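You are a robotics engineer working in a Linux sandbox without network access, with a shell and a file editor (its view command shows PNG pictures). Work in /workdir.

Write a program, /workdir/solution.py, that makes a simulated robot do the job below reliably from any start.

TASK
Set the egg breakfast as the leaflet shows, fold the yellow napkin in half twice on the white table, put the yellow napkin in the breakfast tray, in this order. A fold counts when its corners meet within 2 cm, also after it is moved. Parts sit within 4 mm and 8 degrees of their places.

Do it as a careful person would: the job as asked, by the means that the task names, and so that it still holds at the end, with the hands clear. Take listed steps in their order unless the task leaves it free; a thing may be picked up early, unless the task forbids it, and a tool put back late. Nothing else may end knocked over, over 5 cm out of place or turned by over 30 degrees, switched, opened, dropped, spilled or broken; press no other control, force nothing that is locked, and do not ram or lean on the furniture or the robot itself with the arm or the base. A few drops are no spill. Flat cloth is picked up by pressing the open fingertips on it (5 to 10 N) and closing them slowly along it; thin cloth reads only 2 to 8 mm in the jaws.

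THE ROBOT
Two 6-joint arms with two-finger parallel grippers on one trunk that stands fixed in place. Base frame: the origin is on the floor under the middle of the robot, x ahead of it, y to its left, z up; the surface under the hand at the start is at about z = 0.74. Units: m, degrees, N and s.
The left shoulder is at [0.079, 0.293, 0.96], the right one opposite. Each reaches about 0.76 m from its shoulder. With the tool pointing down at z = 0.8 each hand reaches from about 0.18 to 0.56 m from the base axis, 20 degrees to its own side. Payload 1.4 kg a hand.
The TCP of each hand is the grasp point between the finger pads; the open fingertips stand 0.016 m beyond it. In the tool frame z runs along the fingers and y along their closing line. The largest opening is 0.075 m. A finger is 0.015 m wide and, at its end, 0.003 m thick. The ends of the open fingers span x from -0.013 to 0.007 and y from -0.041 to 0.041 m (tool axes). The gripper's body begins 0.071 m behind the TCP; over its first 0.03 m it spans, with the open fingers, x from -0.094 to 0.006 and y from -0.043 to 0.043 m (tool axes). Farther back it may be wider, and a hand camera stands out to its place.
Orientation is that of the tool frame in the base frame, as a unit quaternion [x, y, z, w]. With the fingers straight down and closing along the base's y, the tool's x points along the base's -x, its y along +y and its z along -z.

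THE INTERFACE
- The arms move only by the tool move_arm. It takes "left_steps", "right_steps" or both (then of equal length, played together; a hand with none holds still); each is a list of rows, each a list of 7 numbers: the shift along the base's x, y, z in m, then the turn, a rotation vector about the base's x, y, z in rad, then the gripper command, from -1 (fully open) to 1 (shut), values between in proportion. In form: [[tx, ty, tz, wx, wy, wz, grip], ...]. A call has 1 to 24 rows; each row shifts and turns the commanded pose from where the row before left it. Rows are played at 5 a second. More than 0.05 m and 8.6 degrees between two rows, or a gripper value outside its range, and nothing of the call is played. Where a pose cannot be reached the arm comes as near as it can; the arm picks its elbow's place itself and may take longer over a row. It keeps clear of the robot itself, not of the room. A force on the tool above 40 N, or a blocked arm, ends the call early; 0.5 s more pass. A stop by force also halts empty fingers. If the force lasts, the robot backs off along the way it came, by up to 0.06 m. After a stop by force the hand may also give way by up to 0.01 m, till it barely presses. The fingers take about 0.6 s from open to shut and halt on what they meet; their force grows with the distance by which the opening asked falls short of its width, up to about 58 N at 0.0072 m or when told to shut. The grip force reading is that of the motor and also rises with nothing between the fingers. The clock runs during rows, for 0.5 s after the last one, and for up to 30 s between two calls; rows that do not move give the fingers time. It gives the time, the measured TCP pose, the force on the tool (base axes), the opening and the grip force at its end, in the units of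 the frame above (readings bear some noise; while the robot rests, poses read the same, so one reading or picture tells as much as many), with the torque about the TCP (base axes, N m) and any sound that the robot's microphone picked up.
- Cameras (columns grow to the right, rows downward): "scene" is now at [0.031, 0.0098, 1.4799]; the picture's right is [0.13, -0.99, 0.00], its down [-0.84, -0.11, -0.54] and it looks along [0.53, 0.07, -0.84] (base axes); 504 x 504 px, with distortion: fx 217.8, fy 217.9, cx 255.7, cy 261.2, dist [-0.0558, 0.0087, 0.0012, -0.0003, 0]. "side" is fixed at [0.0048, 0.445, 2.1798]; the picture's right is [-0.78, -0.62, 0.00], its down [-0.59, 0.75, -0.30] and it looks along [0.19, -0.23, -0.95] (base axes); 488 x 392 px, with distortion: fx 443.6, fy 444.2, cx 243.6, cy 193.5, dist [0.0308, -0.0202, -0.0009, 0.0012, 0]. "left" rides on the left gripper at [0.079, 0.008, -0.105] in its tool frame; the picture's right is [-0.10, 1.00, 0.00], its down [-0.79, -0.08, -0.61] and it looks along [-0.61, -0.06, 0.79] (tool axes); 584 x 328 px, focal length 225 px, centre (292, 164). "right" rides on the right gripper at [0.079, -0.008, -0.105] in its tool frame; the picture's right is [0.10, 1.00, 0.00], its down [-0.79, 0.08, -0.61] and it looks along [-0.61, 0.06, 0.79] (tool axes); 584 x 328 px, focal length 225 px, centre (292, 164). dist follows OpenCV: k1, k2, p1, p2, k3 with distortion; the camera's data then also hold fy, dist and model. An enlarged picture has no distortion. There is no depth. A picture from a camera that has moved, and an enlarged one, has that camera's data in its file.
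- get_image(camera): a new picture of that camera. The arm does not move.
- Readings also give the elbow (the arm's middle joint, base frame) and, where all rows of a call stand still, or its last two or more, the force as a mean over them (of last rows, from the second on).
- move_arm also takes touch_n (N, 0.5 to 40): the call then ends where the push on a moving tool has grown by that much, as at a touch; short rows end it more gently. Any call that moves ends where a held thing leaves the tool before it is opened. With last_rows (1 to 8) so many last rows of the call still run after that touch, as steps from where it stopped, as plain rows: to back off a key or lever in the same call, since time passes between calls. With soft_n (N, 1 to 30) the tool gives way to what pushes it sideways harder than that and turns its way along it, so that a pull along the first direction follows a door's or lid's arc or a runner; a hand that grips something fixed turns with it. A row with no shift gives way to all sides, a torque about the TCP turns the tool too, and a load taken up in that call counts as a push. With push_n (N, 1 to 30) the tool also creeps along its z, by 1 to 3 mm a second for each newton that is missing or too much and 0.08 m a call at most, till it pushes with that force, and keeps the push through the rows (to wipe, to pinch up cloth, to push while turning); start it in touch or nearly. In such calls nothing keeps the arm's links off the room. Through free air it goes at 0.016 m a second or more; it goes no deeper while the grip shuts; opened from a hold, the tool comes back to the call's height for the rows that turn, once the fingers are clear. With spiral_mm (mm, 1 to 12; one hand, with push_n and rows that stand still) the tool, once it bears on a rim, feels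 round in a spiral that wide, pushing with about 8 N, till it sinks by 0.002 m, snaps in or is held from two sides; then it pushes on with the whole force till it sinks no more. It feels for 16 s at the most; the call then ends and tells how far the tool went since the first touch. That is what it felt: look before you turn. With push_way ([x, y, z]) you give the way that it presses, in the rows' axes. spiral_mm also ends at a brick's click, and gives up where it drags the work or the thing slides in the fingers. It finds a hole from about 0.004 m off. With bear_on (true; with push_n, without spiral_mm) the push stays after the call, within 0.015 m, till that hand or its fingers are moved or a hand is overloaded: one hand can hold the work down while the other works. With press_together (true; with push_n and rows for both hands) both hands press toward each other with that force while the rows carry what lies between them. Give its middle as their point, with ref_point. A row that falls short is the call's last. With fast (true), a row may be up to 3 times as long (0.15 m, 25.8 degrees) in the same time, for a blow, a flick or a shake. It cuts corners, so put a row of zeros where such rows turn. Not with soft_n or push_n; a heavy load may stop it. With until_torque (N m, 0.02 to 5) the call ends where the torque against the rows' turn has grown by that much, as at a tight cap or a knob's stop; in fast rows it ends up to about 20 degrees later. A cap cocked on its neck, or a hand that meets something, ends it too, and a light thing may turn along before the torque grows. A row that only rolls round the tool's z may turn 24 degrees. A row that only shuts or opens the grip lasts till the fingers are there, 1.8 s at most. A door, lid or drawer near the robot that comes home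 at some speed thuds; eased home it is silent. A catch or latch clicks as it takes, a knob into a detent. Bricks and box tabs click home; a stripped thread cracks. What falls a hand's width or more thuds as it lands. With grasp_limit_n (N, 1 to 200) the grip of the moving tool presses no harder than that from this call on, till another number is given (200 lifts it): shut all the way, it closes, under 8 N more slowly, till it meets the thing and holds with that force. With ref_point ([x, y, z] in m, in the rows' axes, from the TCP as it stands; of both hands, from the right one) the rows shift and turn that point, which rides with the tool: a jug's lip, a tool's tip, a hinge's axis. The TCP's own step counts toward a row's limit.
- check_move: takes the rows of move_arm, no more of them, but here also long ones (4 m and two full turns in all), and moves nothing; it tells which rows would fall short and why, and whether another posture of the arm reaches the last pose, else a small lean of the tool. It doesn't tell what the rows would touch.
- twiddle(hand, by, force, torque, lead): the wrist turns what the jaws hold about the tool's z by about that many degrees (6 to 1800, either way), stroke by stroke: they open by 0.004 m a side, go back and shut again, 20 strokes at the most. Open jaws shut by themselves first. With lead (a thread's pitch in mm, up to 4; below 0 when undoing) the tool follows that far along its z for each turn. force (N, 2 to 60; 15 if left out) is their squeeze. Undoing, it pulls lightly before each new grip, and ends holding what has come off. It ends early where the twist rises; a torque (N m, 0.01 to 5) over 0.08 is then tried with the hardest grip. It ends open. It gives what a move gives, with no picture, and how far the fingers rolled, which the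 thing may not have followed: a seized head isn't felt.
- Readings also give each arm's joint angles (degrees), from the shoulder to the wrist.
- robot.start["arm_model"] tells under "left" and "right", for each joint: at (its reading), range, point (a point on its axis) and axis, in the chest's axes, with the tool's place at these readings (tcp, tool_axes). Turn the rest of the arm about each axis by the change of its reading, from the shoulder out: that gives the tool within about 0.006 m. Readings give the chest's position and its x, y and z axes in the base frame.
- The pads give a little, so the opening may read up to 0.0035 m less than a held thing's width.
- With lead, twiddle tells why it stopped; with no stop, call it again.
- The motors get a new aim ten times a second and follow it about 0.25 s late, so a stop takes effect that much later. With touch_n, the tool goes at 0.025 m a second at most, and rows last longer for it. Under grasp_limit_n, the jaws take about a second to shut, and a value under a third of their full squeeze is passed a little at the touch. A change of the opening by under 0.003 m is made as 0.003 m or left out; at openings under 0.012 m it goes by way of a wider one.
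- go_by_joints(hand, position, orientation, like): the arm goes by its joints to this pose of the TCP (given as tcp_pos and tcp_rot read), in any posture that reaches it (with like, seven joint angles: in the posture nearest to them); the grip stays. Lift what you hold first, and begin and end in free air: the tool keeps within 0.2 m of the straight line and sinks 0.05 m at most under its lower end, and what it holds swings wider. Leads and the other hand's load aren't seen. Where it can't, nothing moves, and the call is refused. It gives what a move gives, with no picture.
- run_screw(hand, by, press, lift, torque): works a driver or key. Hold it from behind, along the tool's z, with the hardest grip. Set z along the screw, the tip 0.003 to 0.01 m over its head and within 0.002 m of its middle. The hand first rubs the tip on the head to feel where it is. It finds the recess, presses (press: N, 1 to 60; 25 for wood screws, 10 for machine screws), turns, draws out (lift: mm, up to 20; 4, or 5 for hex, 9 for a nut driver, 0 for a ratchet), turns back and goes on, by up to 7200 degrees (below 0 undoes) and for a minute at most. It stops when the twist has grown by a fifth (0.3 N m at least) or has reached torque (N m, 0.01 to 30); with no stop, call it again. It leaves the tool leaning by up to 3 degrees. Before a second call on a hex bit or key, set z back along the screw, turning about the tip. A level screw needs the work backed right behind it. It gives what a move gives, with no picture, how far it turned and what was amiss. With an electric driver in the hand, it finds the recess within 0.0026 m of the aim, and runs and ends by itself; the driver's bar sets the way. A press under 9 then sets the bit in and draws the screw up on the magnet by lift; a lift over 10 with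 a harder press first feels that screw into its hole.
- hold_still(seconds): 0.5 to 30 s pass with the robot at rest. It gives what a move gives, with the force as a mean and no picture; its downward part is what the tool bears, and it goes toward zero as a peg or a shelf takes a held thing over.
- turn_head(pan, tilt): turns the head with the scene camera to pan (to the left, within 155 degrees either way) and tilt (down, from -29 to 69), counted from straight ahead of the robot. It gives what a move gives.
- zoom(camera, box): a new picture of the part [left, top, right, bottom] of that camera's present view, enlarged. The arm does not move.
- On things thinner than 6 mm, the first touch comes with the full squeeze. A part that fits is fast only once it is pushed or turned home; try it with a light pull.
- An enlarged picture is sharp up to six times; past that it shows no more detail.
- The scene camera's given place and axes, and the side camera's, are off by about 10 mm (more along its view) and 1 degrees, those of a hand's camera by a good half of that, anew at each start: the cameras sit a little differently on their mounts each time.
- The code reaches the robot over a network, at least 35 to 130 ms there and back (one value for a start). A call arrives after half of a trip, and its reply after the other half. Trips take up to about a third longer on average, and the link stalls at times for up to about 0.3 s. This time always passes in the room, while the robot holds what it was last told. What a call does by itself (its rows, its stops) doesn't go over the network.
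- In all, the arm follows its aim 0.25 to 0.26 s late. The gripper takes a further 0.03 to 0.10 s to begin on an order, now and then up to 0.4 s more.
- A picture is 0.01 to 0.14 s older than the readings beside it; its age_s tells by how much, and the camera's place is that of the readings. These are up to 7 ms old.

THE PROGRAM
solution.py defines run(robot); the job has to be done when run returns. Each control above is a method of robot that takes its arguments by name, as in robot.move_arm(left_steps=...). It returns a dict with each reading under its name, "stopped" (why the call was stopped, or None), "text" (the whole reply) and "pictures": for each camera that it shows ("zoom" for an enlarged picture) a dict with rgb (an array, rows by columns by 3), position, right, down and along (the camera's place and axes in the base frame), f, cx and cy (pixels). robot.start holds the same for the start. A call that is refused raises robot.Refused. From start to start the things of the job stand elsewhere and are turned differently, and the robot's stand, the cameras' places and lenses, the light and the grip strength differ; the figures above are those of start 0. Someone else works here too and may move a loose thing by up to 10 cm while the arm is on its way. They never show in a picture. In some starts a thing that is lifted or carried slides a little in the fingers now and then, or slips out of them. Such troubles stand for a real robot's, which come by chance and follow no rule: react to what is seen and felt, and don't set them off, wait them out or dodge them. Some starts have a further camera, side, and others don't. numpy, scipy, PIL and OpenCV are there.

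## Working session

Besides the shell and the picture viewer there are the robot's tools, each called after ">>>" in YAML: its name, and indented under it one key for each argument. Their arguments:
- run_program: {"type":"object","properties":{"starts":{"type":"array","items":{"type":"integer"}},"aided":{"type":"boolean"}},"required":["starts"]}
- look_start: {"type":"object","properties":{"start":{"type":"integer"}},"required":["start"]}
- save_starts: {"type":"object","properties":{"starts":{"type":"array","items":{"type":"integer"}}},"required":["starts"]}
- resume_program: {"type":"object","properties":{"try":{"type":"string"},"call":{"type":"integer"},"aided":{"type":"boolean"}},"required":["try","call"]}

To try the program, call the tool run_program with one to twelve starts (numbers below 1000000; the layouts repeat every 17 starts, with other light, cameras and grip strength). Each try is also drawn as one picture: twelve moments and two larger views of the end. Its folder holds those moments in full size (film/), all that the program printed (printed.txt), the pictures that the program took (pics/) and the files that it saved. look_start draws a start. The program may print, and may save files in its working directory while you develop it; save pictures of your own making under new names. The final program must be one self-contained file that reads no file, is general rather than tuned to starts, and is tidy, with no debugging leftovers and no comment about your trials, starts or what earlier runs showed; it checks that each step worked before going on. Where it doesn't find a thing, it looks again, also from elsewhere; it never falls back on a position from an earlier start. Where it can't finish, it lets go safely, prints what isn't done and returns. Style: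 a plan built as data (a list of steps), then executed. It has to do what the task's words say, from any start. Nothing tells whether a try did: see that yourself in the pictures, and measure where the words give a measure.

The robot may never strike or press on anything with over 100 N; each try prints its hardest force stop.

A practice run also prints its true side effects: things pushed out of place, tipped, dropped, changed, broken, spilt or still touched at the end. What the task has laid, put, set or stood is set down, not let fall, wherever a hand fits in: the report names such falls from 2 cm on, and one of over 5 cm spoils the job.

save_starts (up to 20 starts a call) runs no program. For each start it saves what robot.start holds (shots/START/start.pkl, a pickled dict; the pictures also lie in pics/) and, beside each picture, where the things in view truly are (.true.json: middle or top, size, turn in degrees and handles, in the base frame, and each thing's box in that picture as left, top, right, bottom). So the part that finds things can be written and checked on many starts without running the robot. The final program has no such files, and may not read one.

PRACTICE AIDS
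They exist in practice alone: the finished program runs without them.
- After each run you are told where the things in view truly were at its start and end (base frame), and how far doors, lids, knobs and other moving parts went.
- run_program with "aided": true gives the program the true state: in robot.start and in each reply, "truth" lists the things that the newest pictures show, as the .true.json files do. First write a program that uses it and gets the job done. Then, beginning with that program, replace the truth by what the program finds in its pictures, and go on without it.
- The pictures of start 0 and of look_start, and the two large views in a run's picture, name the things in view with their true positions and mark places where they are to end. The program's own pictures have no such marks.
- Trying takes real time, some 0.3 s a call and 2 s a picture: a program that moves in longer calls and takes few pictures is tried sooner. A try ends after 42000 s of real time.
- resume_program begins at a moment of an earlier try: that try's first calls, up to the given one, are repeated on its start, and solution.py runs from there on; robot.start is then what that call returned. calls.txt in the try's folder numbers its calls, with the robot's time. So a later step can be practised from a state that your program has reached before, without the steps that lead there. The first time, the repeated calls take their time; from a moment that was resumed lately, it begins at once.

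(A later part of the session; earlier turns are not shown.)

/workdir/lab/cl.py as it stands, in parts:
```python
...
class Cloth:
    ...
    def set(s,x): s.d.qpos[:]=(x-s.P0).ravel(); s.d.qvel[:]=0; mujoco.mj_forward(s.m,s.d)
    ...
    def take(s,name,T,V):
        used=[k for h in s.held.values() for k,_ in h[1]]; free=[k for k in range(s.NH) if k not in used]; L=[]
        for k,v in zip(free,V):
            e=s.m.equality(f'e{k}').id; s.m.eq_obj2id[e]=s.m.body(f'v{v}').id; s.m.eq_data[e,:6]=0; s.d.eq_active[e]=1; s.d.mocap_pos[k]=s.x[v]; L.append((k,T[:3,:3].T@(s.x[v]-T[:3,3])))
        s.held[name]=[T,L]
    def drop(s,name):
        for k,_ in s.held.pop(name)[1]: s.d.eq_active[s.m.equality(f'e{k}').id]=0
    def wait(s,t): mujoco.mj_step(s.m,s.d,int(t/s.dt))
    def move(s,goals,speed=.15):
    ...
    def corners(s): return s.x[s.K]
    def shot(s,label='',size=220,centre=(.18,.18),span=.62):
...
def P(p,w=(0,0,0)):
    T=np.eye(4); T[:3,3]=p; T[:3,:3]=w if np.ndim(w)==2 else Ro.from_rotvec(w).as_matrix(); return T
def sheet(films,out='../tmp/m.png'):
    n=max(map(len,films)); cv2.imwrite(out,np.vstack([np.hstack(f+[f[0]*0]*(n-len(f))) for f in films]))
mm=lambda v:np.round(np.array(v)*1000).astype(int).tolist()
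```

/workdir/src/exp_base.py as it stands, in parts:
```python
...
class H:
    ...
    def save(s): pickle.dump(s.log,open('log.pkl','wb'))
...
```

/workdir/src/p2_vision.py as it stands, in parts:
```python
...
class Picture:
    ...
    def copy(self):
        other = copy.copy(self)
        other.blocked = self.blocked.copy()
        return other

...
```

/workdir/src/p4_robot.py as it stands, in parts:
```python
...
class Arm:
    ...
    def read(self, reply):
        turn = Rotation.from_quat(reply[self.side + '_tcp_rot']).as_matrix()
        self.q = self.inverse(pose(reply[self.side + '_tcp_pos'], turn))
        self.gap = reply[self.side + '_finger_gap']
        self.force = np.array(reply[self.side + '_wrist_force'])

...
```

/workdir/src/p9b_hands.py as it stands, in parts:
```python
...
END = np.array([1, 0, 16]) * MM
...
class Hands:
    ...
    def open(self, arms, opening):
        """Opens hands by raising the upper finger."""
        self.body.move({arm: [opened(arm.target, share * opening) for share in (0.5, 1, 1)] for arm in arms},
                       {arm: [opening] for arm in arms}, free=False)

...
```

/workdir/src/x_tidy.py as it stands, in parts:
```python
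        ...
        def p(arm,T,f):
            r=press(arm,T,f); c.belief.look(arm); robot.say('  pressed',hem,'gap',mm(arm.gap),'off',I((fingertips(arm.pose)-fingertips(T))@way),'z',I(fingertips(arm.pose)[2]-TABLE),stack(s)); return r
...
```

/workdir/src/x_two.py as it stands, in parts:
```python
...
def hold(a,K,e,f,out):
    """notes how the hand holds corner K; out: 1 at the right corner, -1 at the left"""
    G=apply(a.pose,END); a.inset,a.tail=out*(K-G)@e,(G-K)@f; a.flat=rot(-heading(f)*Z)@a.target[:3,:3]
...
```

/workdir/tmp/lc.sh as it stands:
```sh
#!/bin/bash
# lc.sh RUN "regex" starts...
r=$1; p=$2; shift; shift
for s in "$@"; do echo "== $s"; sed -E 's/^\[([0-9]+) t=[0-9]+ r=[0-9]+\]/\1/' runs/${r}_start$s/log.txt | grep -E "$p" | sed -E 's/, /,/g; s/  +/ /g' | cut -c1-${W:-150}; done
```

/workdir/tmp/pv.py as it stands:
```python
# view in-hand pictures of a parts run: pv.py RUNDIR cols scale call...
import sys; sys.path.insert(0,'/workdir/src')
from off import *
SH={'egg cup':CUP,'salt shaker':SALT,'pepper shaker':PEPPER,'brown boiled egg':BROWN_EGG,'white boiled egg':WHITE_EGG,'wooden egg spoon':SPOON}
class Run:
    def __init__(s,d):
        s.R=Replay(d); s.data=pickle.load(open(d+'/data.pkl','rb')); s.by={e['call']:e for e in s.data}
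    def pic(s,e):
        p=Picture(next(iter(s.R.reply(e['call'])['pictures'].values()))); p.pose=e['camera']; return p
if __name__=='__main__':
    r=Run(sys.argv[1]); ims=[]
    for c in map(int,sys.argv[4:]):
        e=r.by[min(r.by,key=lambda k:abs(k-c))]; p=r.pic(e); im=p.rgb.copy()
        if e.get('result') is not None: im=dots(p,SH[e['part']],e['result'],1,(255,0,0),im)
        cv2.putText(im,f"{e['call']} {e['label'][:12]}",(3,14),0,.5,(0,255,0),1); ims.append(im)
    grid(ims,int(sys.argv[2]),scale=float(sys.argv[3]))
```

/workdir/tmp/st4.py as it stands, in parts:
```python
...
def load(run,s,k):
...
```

```bash
cd /workdir && python3 tmp/cz.py "FOLD 2" .25 4 038:290 038:299 038:287 038:288 038:289 038:291 038:293 038:295 038:297 038:301 038:302 038:303 && ls lab && cat tmp/lab.py | head -30
```

```text
MUJOCO_LOG.TXT
cl.py
peg.py
peg2.py
peg3.py
peg4.py
rep.py
seq.py
t1.py
t2.py
t3.py
t4.py
t5.py
# python3 tmp/lab.py RUN scale cols "label1,label2" starts...   scene zooms by label (label:n = n-th such); label+L / label+R = next hand picture
import sys,re,pickle,glob,cv2,numpy as np
run,scale,cols,labels=sys.argv[1],float(sys.argv[2]),int(sys.argv[3]),sys.argv[4].split(','); ims=[]
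for s in sys.argv[5:]:
    d=f'runs/{run}_start{s}'; log=pickle.load(open(d+'/log.pkl','rb')); files=sorted(glob.glob(d+'/pics/*.png')); nums=sorted({int(f.split('/')[-1].split('_')[0]) for f in files})
    ks=[k for k,l in enumerate(log) if l[2].get('pictures')]; num=dict(zip(ks,nums)) if len(ks)==len(nums) else dict(zip(ks[::-1],nums[::-1]))
    lines=open(d+'/log.txt').read().split('\n')
    for lab in labels:
        m=re.match(r'([^:+<]+)(?::(-?\d+))?(?:([+<])([LR])(\d*))?$',lab); name,n,way,hand,skip=m.groups(); n=int(n or 0); skip=int(skip or 0)
        hit=[int(l[1:].split()[0]) for l in lines if re.search(r'\] +'+re.escape(name)+r' \[\[',l)] or [int(l[1:].split()[0]) for l in lines if '] '+name in l]
        im=None
        if len(hit)>max(n,-n-1):
            k=hit[n]; cam='zoom'
            if hand:
                cam=dict(L='left',R='right')[hand]; c=[j for j in ks if cam in log[j][2]['pictures'] and (j>k if way=='+' else j<=k)]; c=c if way=='+' else c[::-1]; k=c[skip] if len(c)>skip else None
            if k in num:
                im=cv2.imread(f'{d}/pics/{num[k]:03d}_{cam}.png')
        if im is None: im=np.zeros((8,8,3),np.uint8)
        else:
            if hand: im=im[:,40:544]
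            im=cv2.resize(im,None,fx=scale,fy=scale,interpolation=cv2.INTER_AREA if scale<=1 else cv2.INTER_CUBIC); cv2.putText(im,f'{s} {lab} {num[k]}',(2,12),0,.45,(0,0,255),1)
        ims.append(im)
rows=[ims[i:i+cols] for i in range(0,len(ims),cols)]; w=max(i.shape[1] for i in ims); M=[]
for r in rows:
    R=np.zeros((max(i.shape[0] for i in r),cols*w,3),np.uint8)
    for k,i in enumerate(r): R[:i.shape[0],k*w:k*w+i.shape[1]]=i
    M.append(R)
cv2.imwrite('tmp/m.png',np.vstack(M))
```

View /workdir/tmp/m.png

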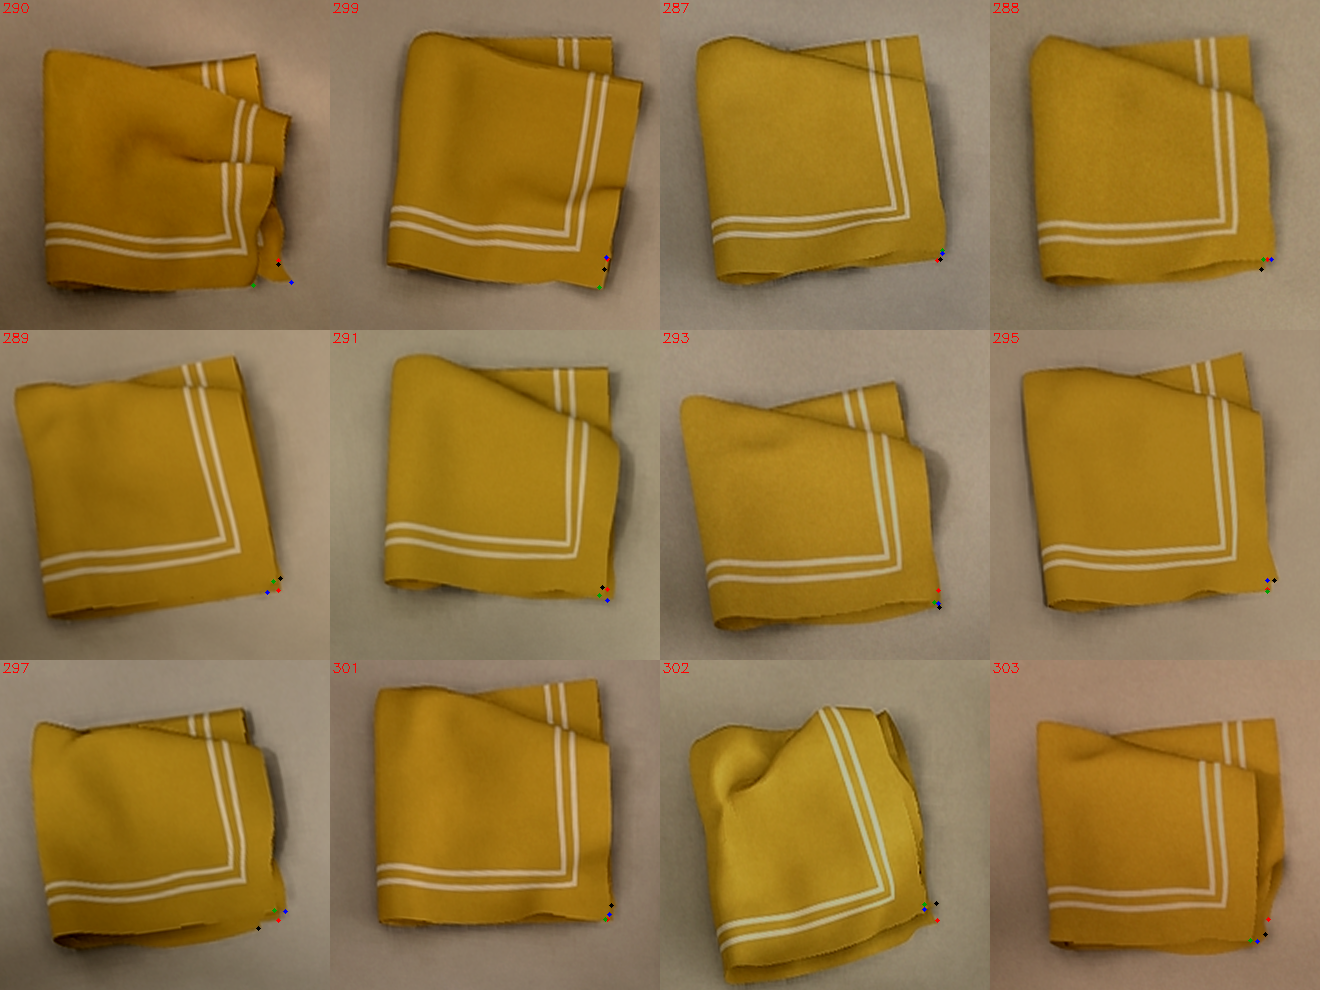

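```bash
cd /workdir && python3 tmp/lab.py 039 0.62 4 "gripped:1,fold again 0,fold again 1,fold again 3" 309 315 312 305
```

```text
(no output)
```

View /workdir/tmp/m.png

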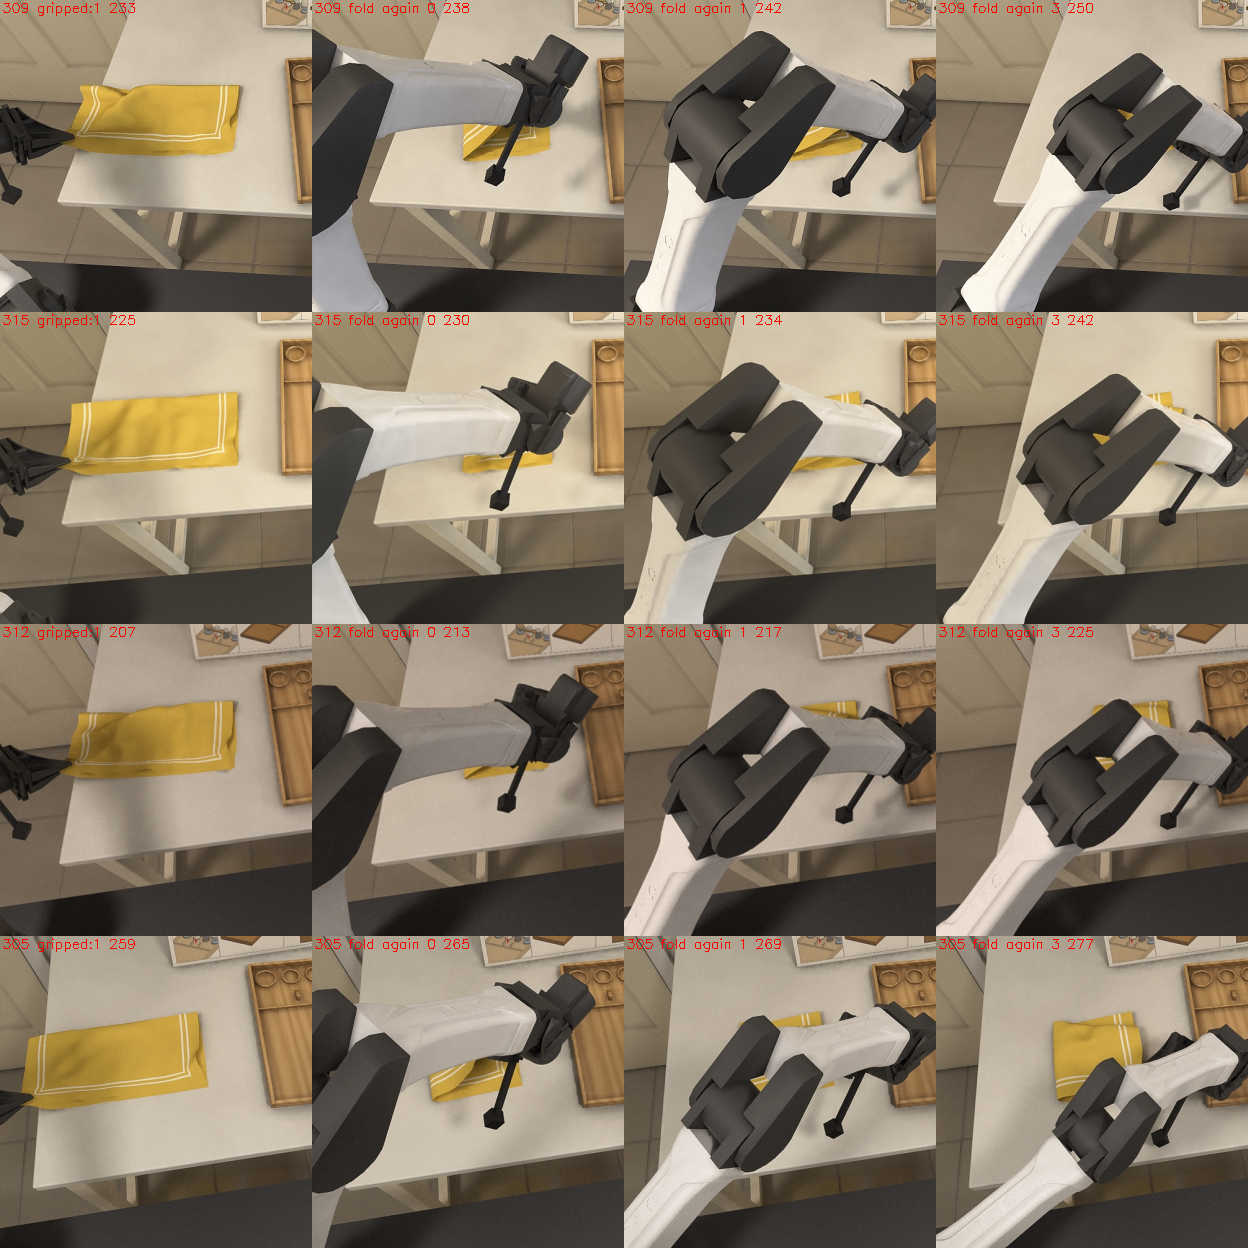

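```bash
cd /workdir && python3 tmp/lab.py 039 0.65 4 "fold again 0+L,fold again 1+L,fold again 2+L,fold again 3+L" 309 315 312 305 304; cat lab/cl.py; cat lab/t5.py | head -60
```

```text
"""Own small cloth model, for comparing fold paths offline."""
import mujoco, numpy as np, cv2, time
from scipy.spatial.transform import Rotation as Ro
class Cloth:
    def __init__(s,n=15,young=6e4,mu=.5,muc=.7,dt=.0015,size=(.36,.353),mass=.03,edge=.006,left=None,it=25,extra=''):
        s.n=n; sp=[size[0]/(n-1),size[1]/(n-1)]; s.size=size
        table='<geom name="t" type="plane" size="1 1 .1" contype="2" conaffinity="2" friction="%f" priority="1" solref=".01 1"/>'%mu if left is None else f'<geom name="t" type="box" pos="0 {left-1} -.02" size="1 1 .02" contype="2" conaffinity="2" friction="{mu}" priority="1" solref=".01 1"/>'
        P=[(i*sp[0],j*sp[1],.0015) for i in range(n) for j in range(n)]
        tri=[]
        for i in range(n-1):
            for j in range(n-1):
                a,b,c,d=i*n+j,(i+1)*n+j,(i+1)*n+j+1,i*n+j+1
                tri+=[(a,b,c),(a,c,d)]
        s.tri=np.array(tri); m=mass/n/n
        bodies=''.join(f'<body name="v{k}" pos="{p[0]} {p[1]} {p[2]}"><inertial pos="0 0 0" mass="{m}" diaginertia="1e-9 1e-9 1e-9"/>'+''.join(f'<joint type="slide" axis="{a}" damping="{m*6}"/>' for a in('1 0 0','0 1 0','0 0 1'))+'<geom size=".0015" contype="2" conaffinity="0"/></body>' for k,p in enumerate(P))
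        NH=8; s.NH=NH
        hands=''.join(f'<body name="h{k}" mocap="true" pos="0 0 1"/>' for k in range(NH))
        eq=''.join(f'<connect name="e{k}" body1="h{k}" body2="v0" anchor="0 0 0" active="false" solref=".008 1"/>' for k in range(NH))
        xml=f'''<mujoco><option timestep="{dt}" solver="CG" iterations="{it}" tolerance="1e-9" jacobian="sparse" ls_iterations="8" cone="elliptic" impratio="3"><flag island="disable"/></option><size memory="200M"/><worldbody>{table}{extra}{bodies}{hands}</worldbody>
<deformable><flex name="c" dim="2" radius=".0015" body="{' '.join(f'v{k}' for k in range(n*n))}" vertex="{' '.join(['0 0 0']*n*n)}" element="{' '.join(map(str,s.tri.ravel()))}"><contact contype="1" conaffinity="1" selfcollide="auto" internal="false" friction="{muc}" solref=".008 1"/><elasticity young="{young}" poisson="0" thickness="1e-3" elastic2d="bend"/></flex></deformable>
<equality><flex flex="c" solref="{edge} 1" solimp=".95 .99 .001"/>{eq}</equality></mujoco>'''
        s.m=mujoco.MjModel.from_xml_string(xml); s.d=mujoco.MjData(s.m); s.P0=np.array(P); s.held={}; s.film=[]; s.dt=dt; s.left=left
        s.K=[(n-1)*n,n*n-1,n-1,0]   # far right, far left, near left, near right
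        mujoco.mj_forward(s.m,s.d)
    @property
    def x(s): return s.P0+s.d.qpos.reshape(-1,3)
    def set(s,x): s.d.qpos[:]=(x-s.P0).ravel(); s.d.qvel[:]=0; mujoco.mj_forward(s.m,s.d)
    def grab(s,name,T,r=.02,most=4,spread=0):
        x=s.x; d=np.linalg.norm((x-T[:3,3]),axis=1); V=[v for v in np.argsort(d)[:most] if d[v]<r]
        s.take(name,T,V)
    def take(s,name,T,V):
        used=[k for h in s.held.values() for k,_ in h[1]]; free=[k for k in range(s.NH) if k not in used]; L=[]
        for k,v in zip(free,V):
            e=s.m.equality(f'e{k}').id; s.m.eq_obj2id[e]=s.m.body(f'v{v}').id; s.m.eq_data[e,:6]=0; s.d.eq_active[e]=1; s.d.mocap_pos[k]=s.x[v]; L.append((k,T[:3,:3].T@(s.x[v]-T[:3,3])))
        s.held[name]=[T,L]
    def drop(s,name):
        for k,_ in s.held.pop(name)[1]: s.d.eq_active[s.m.equality(f'e{k}').id]=0
    def wait(s,t): mujoco.mj_step(s.m,s.d,int(t/s.dt))
    def move(s,goals,speed=.15):
        A={h:s.held[h][0] for h in goals}; W={h:Ro.from_matrix(goals[h][:3,:3]@A[h][:3,:3].T).as_rotvec() for h in goals}
        N=max(1,int(max(max(np.linalg.norm(goals[h][:3,3]-A[h][:3,3]),.07*np.linalg.norm(W[h])) for h in goals)/speed/s.dt/2))
        for i in range(1,N+1):
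            for h in goals:
                R=Ro.from_rotvec(W[h]*i/N).as_matrix()@A[h][:3,:3]; p=A[h][:3,3]+(goals[h][:3,3]-A[h][:3,3])*i/N
                for k,o in s.held[h][1]: s.d.mocap_pos[k]=p+R@o
            mujoco.mj_step(s.m,s.d,2)
        for h in goals: s.held[h][0]=goals[h]
    def corners(s): return s.x[s.K]
    def shot(s,label='',size=220,centre=(.18,.18),span=.62):
        x=s.x-[*centre,0]; el=np.radians(62); view=np.array([[0,-1,0],[-np.sin(el),0,-np.cos(el)],[np.cos(el),0,-np.sin(el)]]); q=x@view.T; uv=q[:,:2]*size/span+size/2
        im=np.full((size,size,3),225,np.uint8); pix=lambda p:((np.array(p)-[*centre,0])@view.T)[...,:2]*size/span+size/2
        cv2.polylines(im,[pix(s.P0[s.K]).astype(np.int32)],True,(190,190,190),1)
        sh=pix(s.x*[1,1,0])
        for t in s.tri: cv2.fillConvexPoly(im,sh[t].astype(np.int32),(170,170,170))
        N=np.cross(x[s.tri[:,1]]-x[s.tri[:,0]],x[s.tri[:,2]]-x[s.tri[:,0]]); N/=np.linalg.norm(N,axis=1)[:,None]+1e-12
        for k in np.argsort(x[s.tri].mean(1)[:,2]):
            up=N[k]@view[2]<0; l=.45+.55*abs(N[k]@[-.3,.4,.866]); col=np.array((30,200,240) if up else (60,130,240))*l
            cv2.fillConvexPoly(im,(uv[s.tri[k]]*16).astype(np.int32),col.tolist(),cv2.LINE_AA,4)
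        for k,v in enumerate(s.K): cv2.putText(im,str(k),tuple(uv[v].astype(int)),0,.4,(160,0,0),1)
        cv2.putText(im,label,(2,11),0,.38,(0,0,200),1); s.film.append(im)
def P(p,w=(0,0,0)):
    T=np.eye(4); T[:3,3]=p; T[:3,:3]=w if np.ndim(w)==2 else Ro.from_rotvec(w).as_matrix(); return T
def sheet(films,out='../tmp/m.png'):
    n=max(map(len,films)); cv2.imwrite(out,np.vstack([np.hstack(f+[f[0]*0]*(n-len(f))) for f in films]))
mm=lambda v:np.round(np.array(v)*1000).astype(int).tolist()
from cl import *
for y,dt in ((2e6,.0015),(5e6,.001),(1e7,.0007)):
    out=[]
    for k in (1,2,3):
        c=Cloth(n=17,young=y,left=.353-k*.022+.002,dt=dt); c.wait(.7); out.append(mm(c.corners()[2,2]))
    print(y,out,flush=True)
```

View /workdir/tmp/m.png

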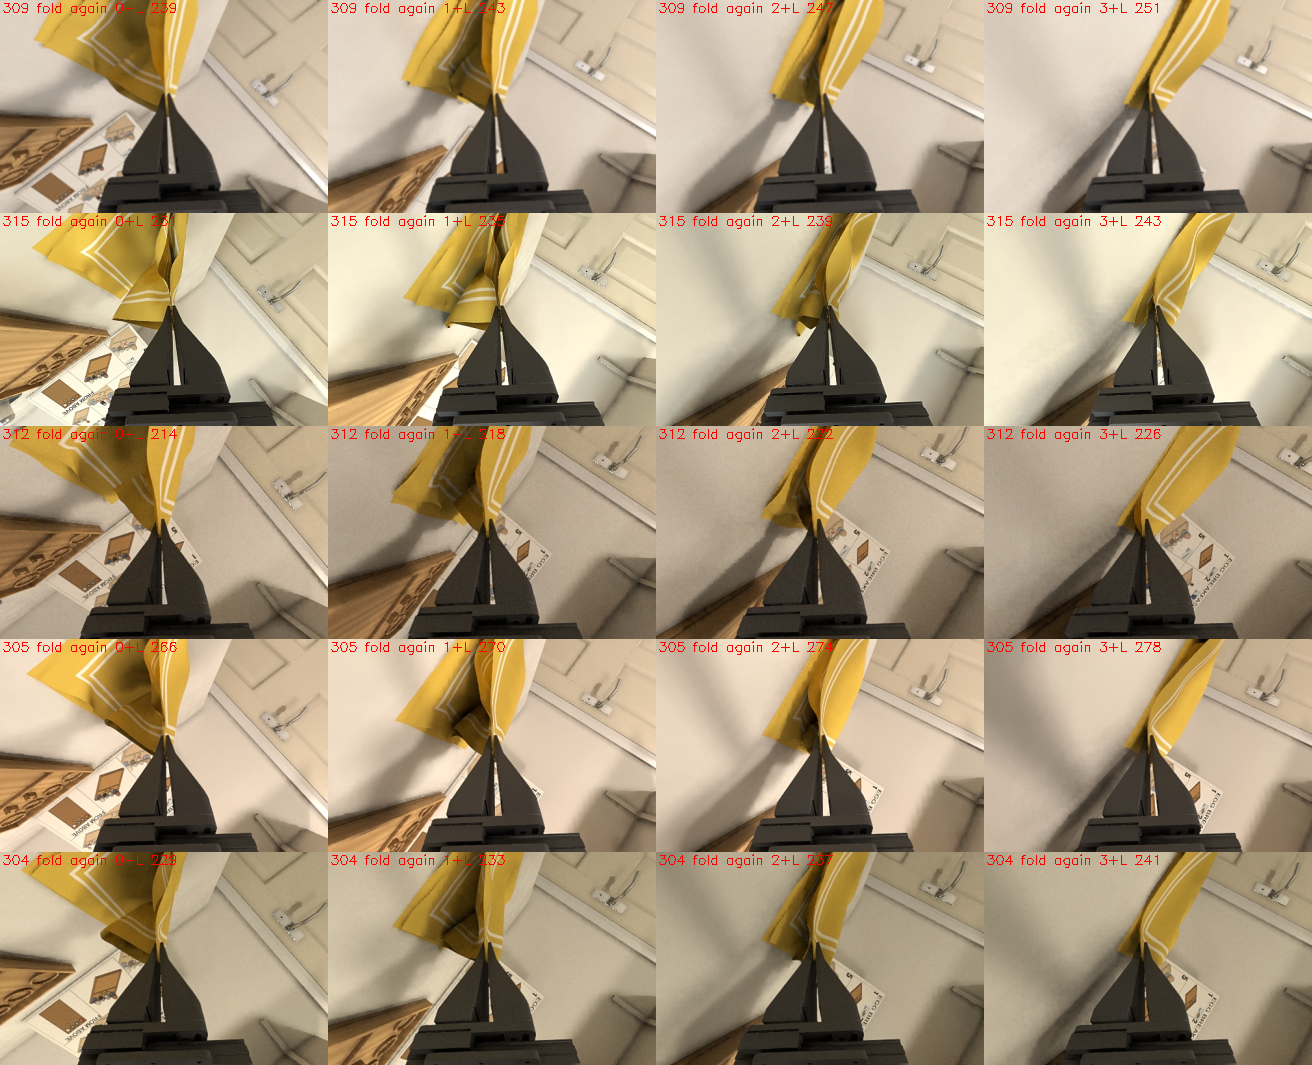

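```bash
cd /workdir && ls -la lab; nproc; free -g | head -2; for f in t3 t4 seq; do echo "# $f"; cat lab/$f.py | cut -c1-260 | head -40; done
```

```text
total 72
drwxr-xr-x  2 agent agent 4096 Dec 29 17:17 .
drwxr-xr-x 11 agent agent 4096 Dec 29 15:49 ..
-rw-r--r--  1 agent agent  362 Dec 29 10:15 MUJOCO_LOG.TXT
-rw-r--r--  1 agent agent 5408 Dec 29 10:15 cl.py
-rw-r--r--  1 agent agent 5437 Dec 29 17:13 peg.py
-rw-r--r--  1 agent agent  368 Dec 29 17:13 peg2.py
-rw-r--r--  1 agent agent 4288 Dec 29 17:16 peg3.py
-rw-r--r--  1 agent agent  356 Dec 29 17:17 peg4.py
-rw-r--r--  1 agent agent 2396 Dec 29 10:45 rep.py
-rw-r--r--  1 agent agent 2599 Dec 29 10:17 seq.py
-rw-r--r--  1 agent agent  241 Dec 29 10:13 t1.py
-rw-r--r--  1 agent agent 1015 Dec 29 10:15 t2.py
-rw-r--r--  1 agent agent 1064 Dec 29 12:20 t3.py
-rw-r--r--  1 agent agent 1440 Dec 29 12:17 t4.py
-rw-r--r--  1 agent agent  232 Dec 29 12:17 t5.py
2
               total        used        free      shared  buff/cache   available
Mem:               3           0           3           0           0           3
# t3
from cl import *
import sys
def run(off,flip,young=3e6):
    c=Cloth(n=17,young=young,dt=.0012); c.wait(.05); x=c.x; K2=x[c.K[2]]; K3=x[c.K[3]].copy()
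    G=K2+[.023,-.023,0]; T=P(G); n=c.n; c.take('L',T,[c.K[2],c.K[2]-1,c.K[2]+n,c.K[2]+n-1])
    ax=np.array([1,1,0])/2**.5; goal=K3+off
    for s,h in ((.06,.3),(.4,.75),(1,1)):
        p=G+s*(goal-G); p[2]=h*goal[2]; c.move({'L':P(p,np.radians(flip*h)*ax)},.12)
    c.wait(.6); x=c.x.reshape(n,n,3); k=x[0,0]
    print(off,flip,'K3 moved',mm(k-K3),'K0',mm(x[-1,0]-c.P0[c.K[0]]),'K1',mm(x[-1,-1]-c.P0[c.K[1]]))
    for j in (1,2,3,4):
        t=x[0,j+1]-x[0,j-1]; d=x[1,j]-x[0,j]; nn=np.cross(d,t); nn/=np.linalg.norm(nn); d/=np.linalg.norm(d); t/=np.linalg.norm(t)
        print('   s',j*22,'P',mm(x[0,j]-k),'t',t.round(2),'d',d.round(2),'n',nn.round(2))
    print('   right edge',[mm(x[j,0]-k) for j in (1,2,3,5)])
    c.shot(str(off),size=300); return c.film
F=[]
for off,flip in (((.11,.2,.228),30),((.18,.16,.225),55),((.22,.11,.22),55),((.15,.11,.27),55),((.2,.03,.26),55)):
    F+=run(np.array(off),flip)

# t4
from cl import *
import sys,pickle,os
from multiprocessing import Pool
n=17
def strip(young):
    c=Cloth(n=n,young=young,muc=1.,mu=.45,dt=.0012); x=c.P0.copy(); s=x[:,0]-.18; r=.008; a=np.clip((s/r+np.pi/2),0,np.pi); beyond=np.maximum(np.abs(s)-np.pi*r/2,0)
    x[:,0]=.18-np.pi*r/2+r*np.sin(a)-beyond; x[:,2]=.0015+r-r*np.cos(a)-np.where(s>0,np.minimum(beyond/.06,1)*.011,0); c.set(x); c.wait(.7); return c
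def run(v):
    young,flip,path,gx=v; c=strip(young); x=c.x.reshape(n,n,3); top=c.x[:,2].max()
    i=gx; V=[a*n+b for a in (i,n-1-i) for b in (n-1,n-2)]; G=c.x[V[1::2]].mean(0); c.take('L',P(G),V); tail=.022
    end=np.array([G[0],tail,.012]); Y0=G[1]
    for u,z,f in path:
        c.move({'L':P([G[0],Y0+u*(end[1]-Y0),z],np.radians(f*flip)*np.array([1,0,0]))},.15)
        if u in(.5,) or z<.07 and u>.8: c.shot(f'{v[0]:.0e} f{flip} u{u}',size=200,centre=(.09,.17),span=.42)
    c.wait(.1); c.drop('L'); c.wait(.5); c.shot('end',size=200,centre=(.09,.17),span=.42); K=c.corners(); x=c.x.reshape(n,n,3)
    print(v[0],flip,len(path),gx,'top',mm(top),'corners',mm(K),'fold ends',mm(x[n//2,[0,-1]]),flush=True); return c.film
arc=[(.03,.04,.1),(.2,.115,.35),(.5,.155,.65),(.8,.12,.9),(.96,.06,1),(1,.03,1),(1,.012,1)]
low=[(.05,.04,.15),(.25,.08,.5),(.5,.085,.8),(.8,.065,1),(.96,.04,1),(1,.012,1)]
with Pool(2) as p: sheet(p.map(run,[(3e6,125,arc,4),(3e6,125,arc,2),(3e6,125,arc,1),(3e6,90,arc,2),(3e6,125,low,2),(3e6,90,arc,3)]))
# seq
from cl import *
import sys
from multiprocessing import Pool
D=np.radians; Zv=np.array([0,0,1.])
def unit(v): return v/np.linalg.norm(v)
def tool(h,p):   # heading, pitch down (may pass 90): columns = across, closing (up), along
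    z=np.array([np.cos(D(h))*np.cos(D(p)),np.sin(D(h))*np.cos(D(p)),-np.sin(D(p))]); x=np.array([-np.sin(D(h)),np.cos(D(h)),0]); return np.c_[x,np.cross(z,x),z]
def near(c,p,r):
    d=np.linalg.norm(c.x[:,:2]-p[:2],axis=1); return [v for v in np.argsort(d) if d[v]<r]
def cell(c,k):
    n=c.n; v=c.K[k]; i,j=divmod(v,n); di=-n if i else n; dj=-1 if j else 1; return [v,v+di,v+dj,v+di+dj]
def grip(c,ks,h):
    V=sum([cell(c,k) for k in ks],[]); G=c.x[V].mean(0); V=V if len(V)<=8 else [v for i,v in enumerate(V) if i%4 in(0,3)]
    c.take('L',P(G,tool(h,0)),V); return G
def flip(c,ks,to,beta,k=.1,h0=-60,h1=-75,p1=105,z1=.03,lead=1.3,tag='',speed=.12,over=0):
    K=c.corners(); A=K[ks].mean(0); B=K[to].mean(0); e=unit((A-B)*[1,1,0]); f=np.cross(e,Zv); yaw=np.degrees(np.arctan2(f[1],f[0]))
    G=grip(c,ks,h0); M=(A+B)/2+f*((G-A)@f); r=(G-M)@e; b=D(beta)
    c.move({'L':P(G+.012*Zv,tool(h0,27))})
    for i,ph in enumerate(D(np.arange(15,181,15))):
        u=ph/np.pi; rho=r*(1-k*np.sin(ph))+over*u*u; p=M+rho*(np.sin(ph)*np.cos(b)*f+np.cos(ph)*e+np.sin(ph)*np.sin(b)*Zv); p[2]=max(p[2],z1)
        c.move({'L':P(p,tool(h0+(h1+yaw-h0)*u**2,27+(p1-27)*min(1,u*lead)))},speed)
        if i in(5,8,11): c.shot(tag if i==5 else '',170,centre=(.15,.18))
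    c.wait(.3); c.drop('L'); c.wait(.8); K=c.corners(); off=[mm(K[a]-K[b])[:2] for a,b in ((2,3),(1,0),(2,1),(3,0)) if np.linalg.norm(K[a]-K[b])<.15]
    c.shot(str(off).replace(' ','')[1:-1][:28],170,centre=(.15,.18)); return off,mm(c.x[:,2].max())
def drag(c,ks,goal,inset=.04):
    K=c.corners(); A=K[ks].mean(0); C=c.x.mean(0); p=A+inset*unit((C-A)*[1,1,0]); V=[]
    for k in ks:
        o=c.P0[c.K[k]]; cand=np.where(np.linalg.norm(c.P0-o,axis=1)<.09)[0]; V.append(cand[np.argmin(np.linalg.norm(c.x[cand,:2]-p[:2],axis=1))])
    p=c.x[V].mean(0); c.take('F',P(p),V); c.move({'F':P([*goal,p[2]])},.15); c.drop('F'); c.wait(.2); c.shot('',170,centre=(.15,.18))
def trial(a):
    kw,o1,o2=a; t=time.time(); c=Cloth(**kw); c.wait(.2)
    r1=flip(c,[2],[3],tag=' '.join(f'{v:g}' for v in kw.values()),**o1); drag(c,[2,3],(.03,.33))
    r2=flip(c,[2,3],[0,1],tag=' '.join(f'{v:g}' for v in o2.values()),**o2); drag(c,[0,1,2,3],(.03,.33))
    print(kw,o1,o2,r1,r2,mm(np.ptp(c.corners(),axis=0)),round(time.time()-t),flush=True); return c.film
if __name__=='__main__':
    sheet(Pool(2).map(trial,eval(sys.argv[1]),1))
```

```bash
cd /workdir/lab && cat > t6.py <<'E'
from cl import *
import sys,pickle,os
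from multiprocessing import Pool
n=17
def strip(young,mu,muc):
    c=Cloth(n=n,young=young,muc=muc,mu=mu,dt=.0012); f=f'/tmp/strip_{young}_{mu}_{muc}.npy'
    if os.path.exists(f): c.set(np.load(f)); return c
    x=c.P0.copy(); s=x[:,0]-.18; r=.008; a=np.clip((s/r+np.pi/2),0,np.pi); beyond=np.maximum(np.abs(s)-np.pi*r/2,0)
    x[:,0]=.18-np.pi*r/2+r*np.sin(a)-beyond; x[:,2]=.0015+r-r*np.cos(a)-np.where(s>0,np.minimum(beyond/.06,1)*.011,0); c.set(x); c.wait(.7); np.save(f,c.x); return c
def run(v):
    (young,mu,muc),name=v; path=PATHS[name]; c=strip(young,mu,muc); x=c.x.reshape(n,n,3); t=time.time()
    V=[a*n+b for a in (0,1,n-2,n-1) for b in (n-1,n-2)]; G=(x[1,n-2]+x[n-2,n-2])/2; c.take('L',P(G),V); tail=.022; hold=G-x[0,n-1]
    span=G[1]-tail
    for k in path:
        fwd,back,z,turn=k[:4]; yaw=k[4] if len(k)>4 else 0; low=c.corners()[3]; back=back*span/1000 if back>200 else back/1000
        end=np.array([low[0]+hold[0],low[1]+tail,0]) if back<.06 else np.array([G[0],tail,0])
        R=Ro.from_rotvec([0,0,np.radians(yaw)]).as_matrix()@Ro.from_rotvec([np.radians(turn),0,0]).as_matrix()
        c.move({'L':P(end+[fwd/1000,back,z/1000],R)},.12)
        if k[-1] is True or (back<.17 and z>60): c.shot(f'{name} {fwd},{int(back*1e3)},{z}',size=170,centre=(.09,.12),span=.33)
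    c.wait(.1); K0=c.corners(); c.drop('L'); c.wait(.5); c.shot(f'{young:.0e} {mu} {muc}',size=170,centre=(.09,.12),span=.33); K=c.corners(); x=c.x.reshape(n,n,3)
    print(name,v[0],'jump',mm(K[2]-K0[2])[:2],'top-low',mm(K[2]-K[3])[:2],'M1-M0',mm(x[n//2,-1]-x[n//2,0]),'low moved',mm(K[3])[:2],'zmax',mm(c.x[:,2].max()),round(time.time()-t),flush=True); return c.film[-7:]
START=[(0,970,40,47),(0,780,112,69)]; END=[(0,6,40,145),(0,1,26,145),(0,0,14,145)]
PATHS=dict(now=START+[(0,480,172,96),(0,85,158,110),(0,46,123,123),(0,20,74,140)]+END)
exec(open('paths.py').read())
if __name__=='__main__':
    with Pool(2) as p: sheet(p.map(run,[(m,k) for k in sys.argv[2].split(',') for m in eval(sys.argv[1])],1))
E
echo "" > paths.py; time python3 t6.py "[(3e6,.45,1.),(1.5e6,.45,1.),(6e6,.45,1.),(7e5,.45,1.)]" now
```

```text
now (3000000.0, 0.45, 1.0) jump [0, -6] top-low [-1, 1] M1-M0 [-2, 1, 2] low moved [10, -15] zmax 7 49
now (1500000.0, 0.45, 1.0) jump [2, -5] top-low [3, 0] M1-M0 [2, 2, 3] low moved [6, -14] zmax 10 58
now (6000000.0, 0.45, 1.0) jump [-1, 1] top-low [-2, 6] M1-M0 [-14, -8, 24] low moved [8, -14] zmax 54 31
Still running in the background as job /tmp/bash_jobs.1000/9e6ee34e0cc7 (pid 26982).
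```

```bash
cd /workdir; cat /tmp/bash_jobs.1000/9e6ee34e0cc7/stdout; cat /tmp/bash_jobs.1000/9e6ee34e0cc7/rc; ps aux | grep t6.py | head; tail -3 lab/MUJOCO_LOG.TXT
```

```text
now (3000000.0, 0.45, 1.0) jump [0, -6] top-low [-1, 1] M1-M0 [-2, 1, 2] low moved [10, -15] zmax 7 49
now (1500000.0, 0.45, 1.0) jump [2, -5] top-low [3, 0] M1-M0 [2, 2, 3] low moved [6, -14] zmax 10 58
now (6000000.0, 0.45, 1.0) jump [-1, 1] top-low [-2, 6] M1-M0 [-14, -8, 24] low moved [8, -14] zmax 54 31
agent    27203  0.0  0.0   4320  2664 ?        S    20:01   0:00 grep t6.py

WARNING Tue Dec 29 10:15:28 2026: Nan, Inf or huge value in QACC at DOF 371. The simulation is unstable. Time = 0.8160.
cat: /tmp/bash_jobs.1000/9e6ee34e0cc7/rc: No such file or directory
```

```bash
kill -- -$(cat /tmp/bash_jobs.1000/9e6ee34e0cc7/pid); cd /workdir/lab && time timeout 400 python3 t6.py "[(1.5e6,.45,1.),(1.5e6,.6,2.),(3e6,.6,2.),(1e6,.6,1.5)]" now
```

```text
now (1500000.0, 0.45, 1.0) jump [2, -5] top-low [2, 0] M1-M0 [1, 2, 1] low moved [6, -15] zmax 10 62
now (1500000.0, 0.6, 2.0) jump [-1, -4] top-low [-2, 1] M1-M0 [-2, 1, 3] low moved [6, -11] zmax 10 62
now (3000000.0, 0.6, 2.0) jump [-1, -5] top-low [-2, 1] M1-M0 [-2, 1, 2] low moved [7, -11] zmax 12 51
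now (1000000.0, 0.6, 1.5) jump [-1, -4] top-low [-2, 1] M1-M0 [-2, 1, 2] low moved [8, -12] zmax 12 58
real	2m17.498s
user	4m5.992s
sys	0m0.207s
```

View /workdir/tmp/m.png

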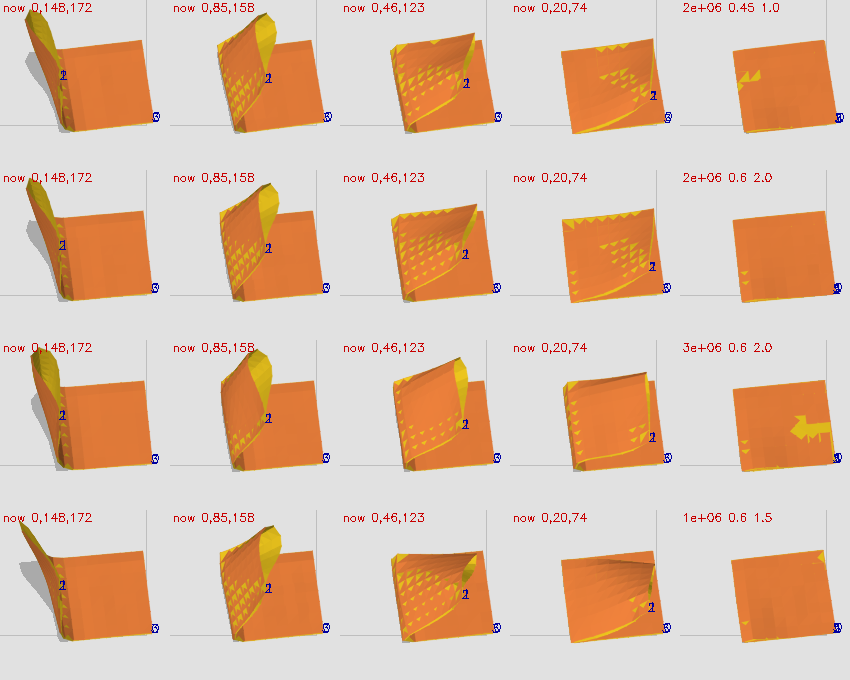

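```bash
cd /workdir && python3 tmp/lab.py 039 0.65 4 "FOLD 1,gripped:1,fold again 0+L,fold again 1+L,fold again 2+L,fold again 3+L,fold again 5+L,fold again 7" 314 && cp tmp/m.png tmp/m1.png && W=170 tmp/lc.sh 039 "." 314 | sed -n 1,62p | grep -vE "sq |short" | tail -42
```

```text
37 bring 0 [[692,163,0],[676,523,0],[319,484,0],[332,166,0]] L[580,354,58]g0.0
39 survey [338,357] 3 [[1,0],[3,-3],[5,-1],[3,-1]] seen [[692,163,0],[676,523,0],[319,484,0],[332,166,0]] 
44 felt [0. 0. 1.] [-0. 0. 0.7]
46 stroke [387,458] [0,15] did [0,15] 
47 bring 1 [[693,168,0],[679,522,0],[321,500,0],[333,163,0]] L[391,474,60]g0.0
49 survey [344,357] 2 [[0,0],[2,-2],[4,-1],[3,0]] seen [[693,168,0],[679,522,0],[321,500,0],[333,163,0]] 
54 felt [0. 0. 1.] [0.1 0. 1.9]
56 stroke [387,449] [0,43] did [0,41] 
57 present 0 [[677,189,0],[686,529,0],[329,548,-14],[317,194,0]] L[387,489,59]g0.0
59 jutting 329 over 28 moved [5,3] true [[677,-329,0],[686,11,0],[329,30,-14],[317,-324,0]]
64 grip True hold [-22,21,-13] 
65 gripped [[677,189,0],[686,529,0],[332,547,25],[317,194,0]] L[351,525,13]g1.4
67 corner moved [-20,-17] err [3,-1]
70 raise hem 0 [[670,202,0],[496,490,3],[457,319,302],[311,193,5]] L[468,305,281]g1.4
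72 corner moved [-2,2] err [7,2]
77 straddle 37 [39,-14,-22] 
78 both [[656,193,0],[500,489,4],[457,319,302],[321,191,5]] L[468,304,282]g1.4 R[336,231,24]g1.4
82 hang 0 [[372,159,43],[334,482,36],[298,481,379],[312,157,350]] L[319,473,359]g1.4 R[337,182,361]g1.4
85 insets [20,25] tail 32 skew -3
87 lay out 0 [[409,146,0],[382,465,0],[514,500,241],[522,156,214]] L[529,485,221]g1.4 R[548,186,222]g1.4
88 hem err [5,-1] [31,-26]
90 lay out 1 [[413,128,0],[424,454,0],[564,469,203],[600,123,173]] L[579,455,185]g1.4 R[624,156,182]g1.4
91 hem err [4,-3] [0,-26]
93 lay out 2 [[399,125,0],[441,451,0],[471,454,82],[440,104,70]] 3-0:[41,-21,70] 2-1:[30,3,82] L[485,431,68]g1.4 R[468,129,71]g1.4
96 sight left moved [14,-3] err [1,-3]
97 sight right moved [-14,25] err [1,2]
99 fold 0 [[398,127,0],[441,452,0],[470,457,52],[415,123,44]] 3-0:[17,-4,44] 2-1:[29,5,52] L[488,435,40]g1.4 R[443,149,45]g1.4
102 sight left moved [0,1] err [1,-3]
103 sight right moved [0,1] err [2,1]
105 fold 1 [[396,126,0],[441,452,0],[456,457,23],[409,121,29]] 3-0:[13,-5,29] 2-1:[15,5,23] L[474,434,12]g1.4 R[429,150,16]g1.4
110 release 0 [[395,125,0],[441,452,0],[455,457,23],[397,122,4]] 3-0:[2,-3,4] 2-1:[14,5,23] L[474,434,12]g1.4 R[382,150,78]g17.6
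113 release 1 [[395,125,0],[441,452,0],[445,461,0],[397,122,4]] 3-0:[2,-3,4] 2-1:[4,9,0] L[440,467,83]g17.6 R[382,150,79]g17.6
116 survey [341,167] -8 [[171,-25],[161,-24],[1,-2],[0,1]] seen [[395,125,0],[441,452,0],[445,461,0],[397,122,4]] 3-0:[2,-3,4] 2-1:[4,9,0]
116 TIDY left span 28 K12 u [-4,-1] v [8,-2] z [0,0] max 10
128 pressed 0 gap 34.9 off 0 z 4 K12 u [-4,0] v [8,-3] z [0,0] max 12
130 squeezed gap 27.0 K12 u [1,6] v [9,-1] z [0,0] max 12
132 TIDIED K12 u [1,4] v [8,-2] z [0,4] max 12
132 TIDY left span 28 K03 u [2,0] v [-3,-1] z [0,4] max 5
138 TIDIED K03 u [2,0] v [-3,-1] z [0,3] max 4
138 SQUARE pinned 14 K03 u [2,0] v [-3,-1] z [0,3] max 4
156 SQUARED K03 u [0,-1] v [-9,-8] z [0,0] max 1
159 FOLD 1 [[388,124,0],[447,451,0],[447,459,4],[389,123,0]] 3-0:[1,-1,0] 2-1:[0,8,4] 
```

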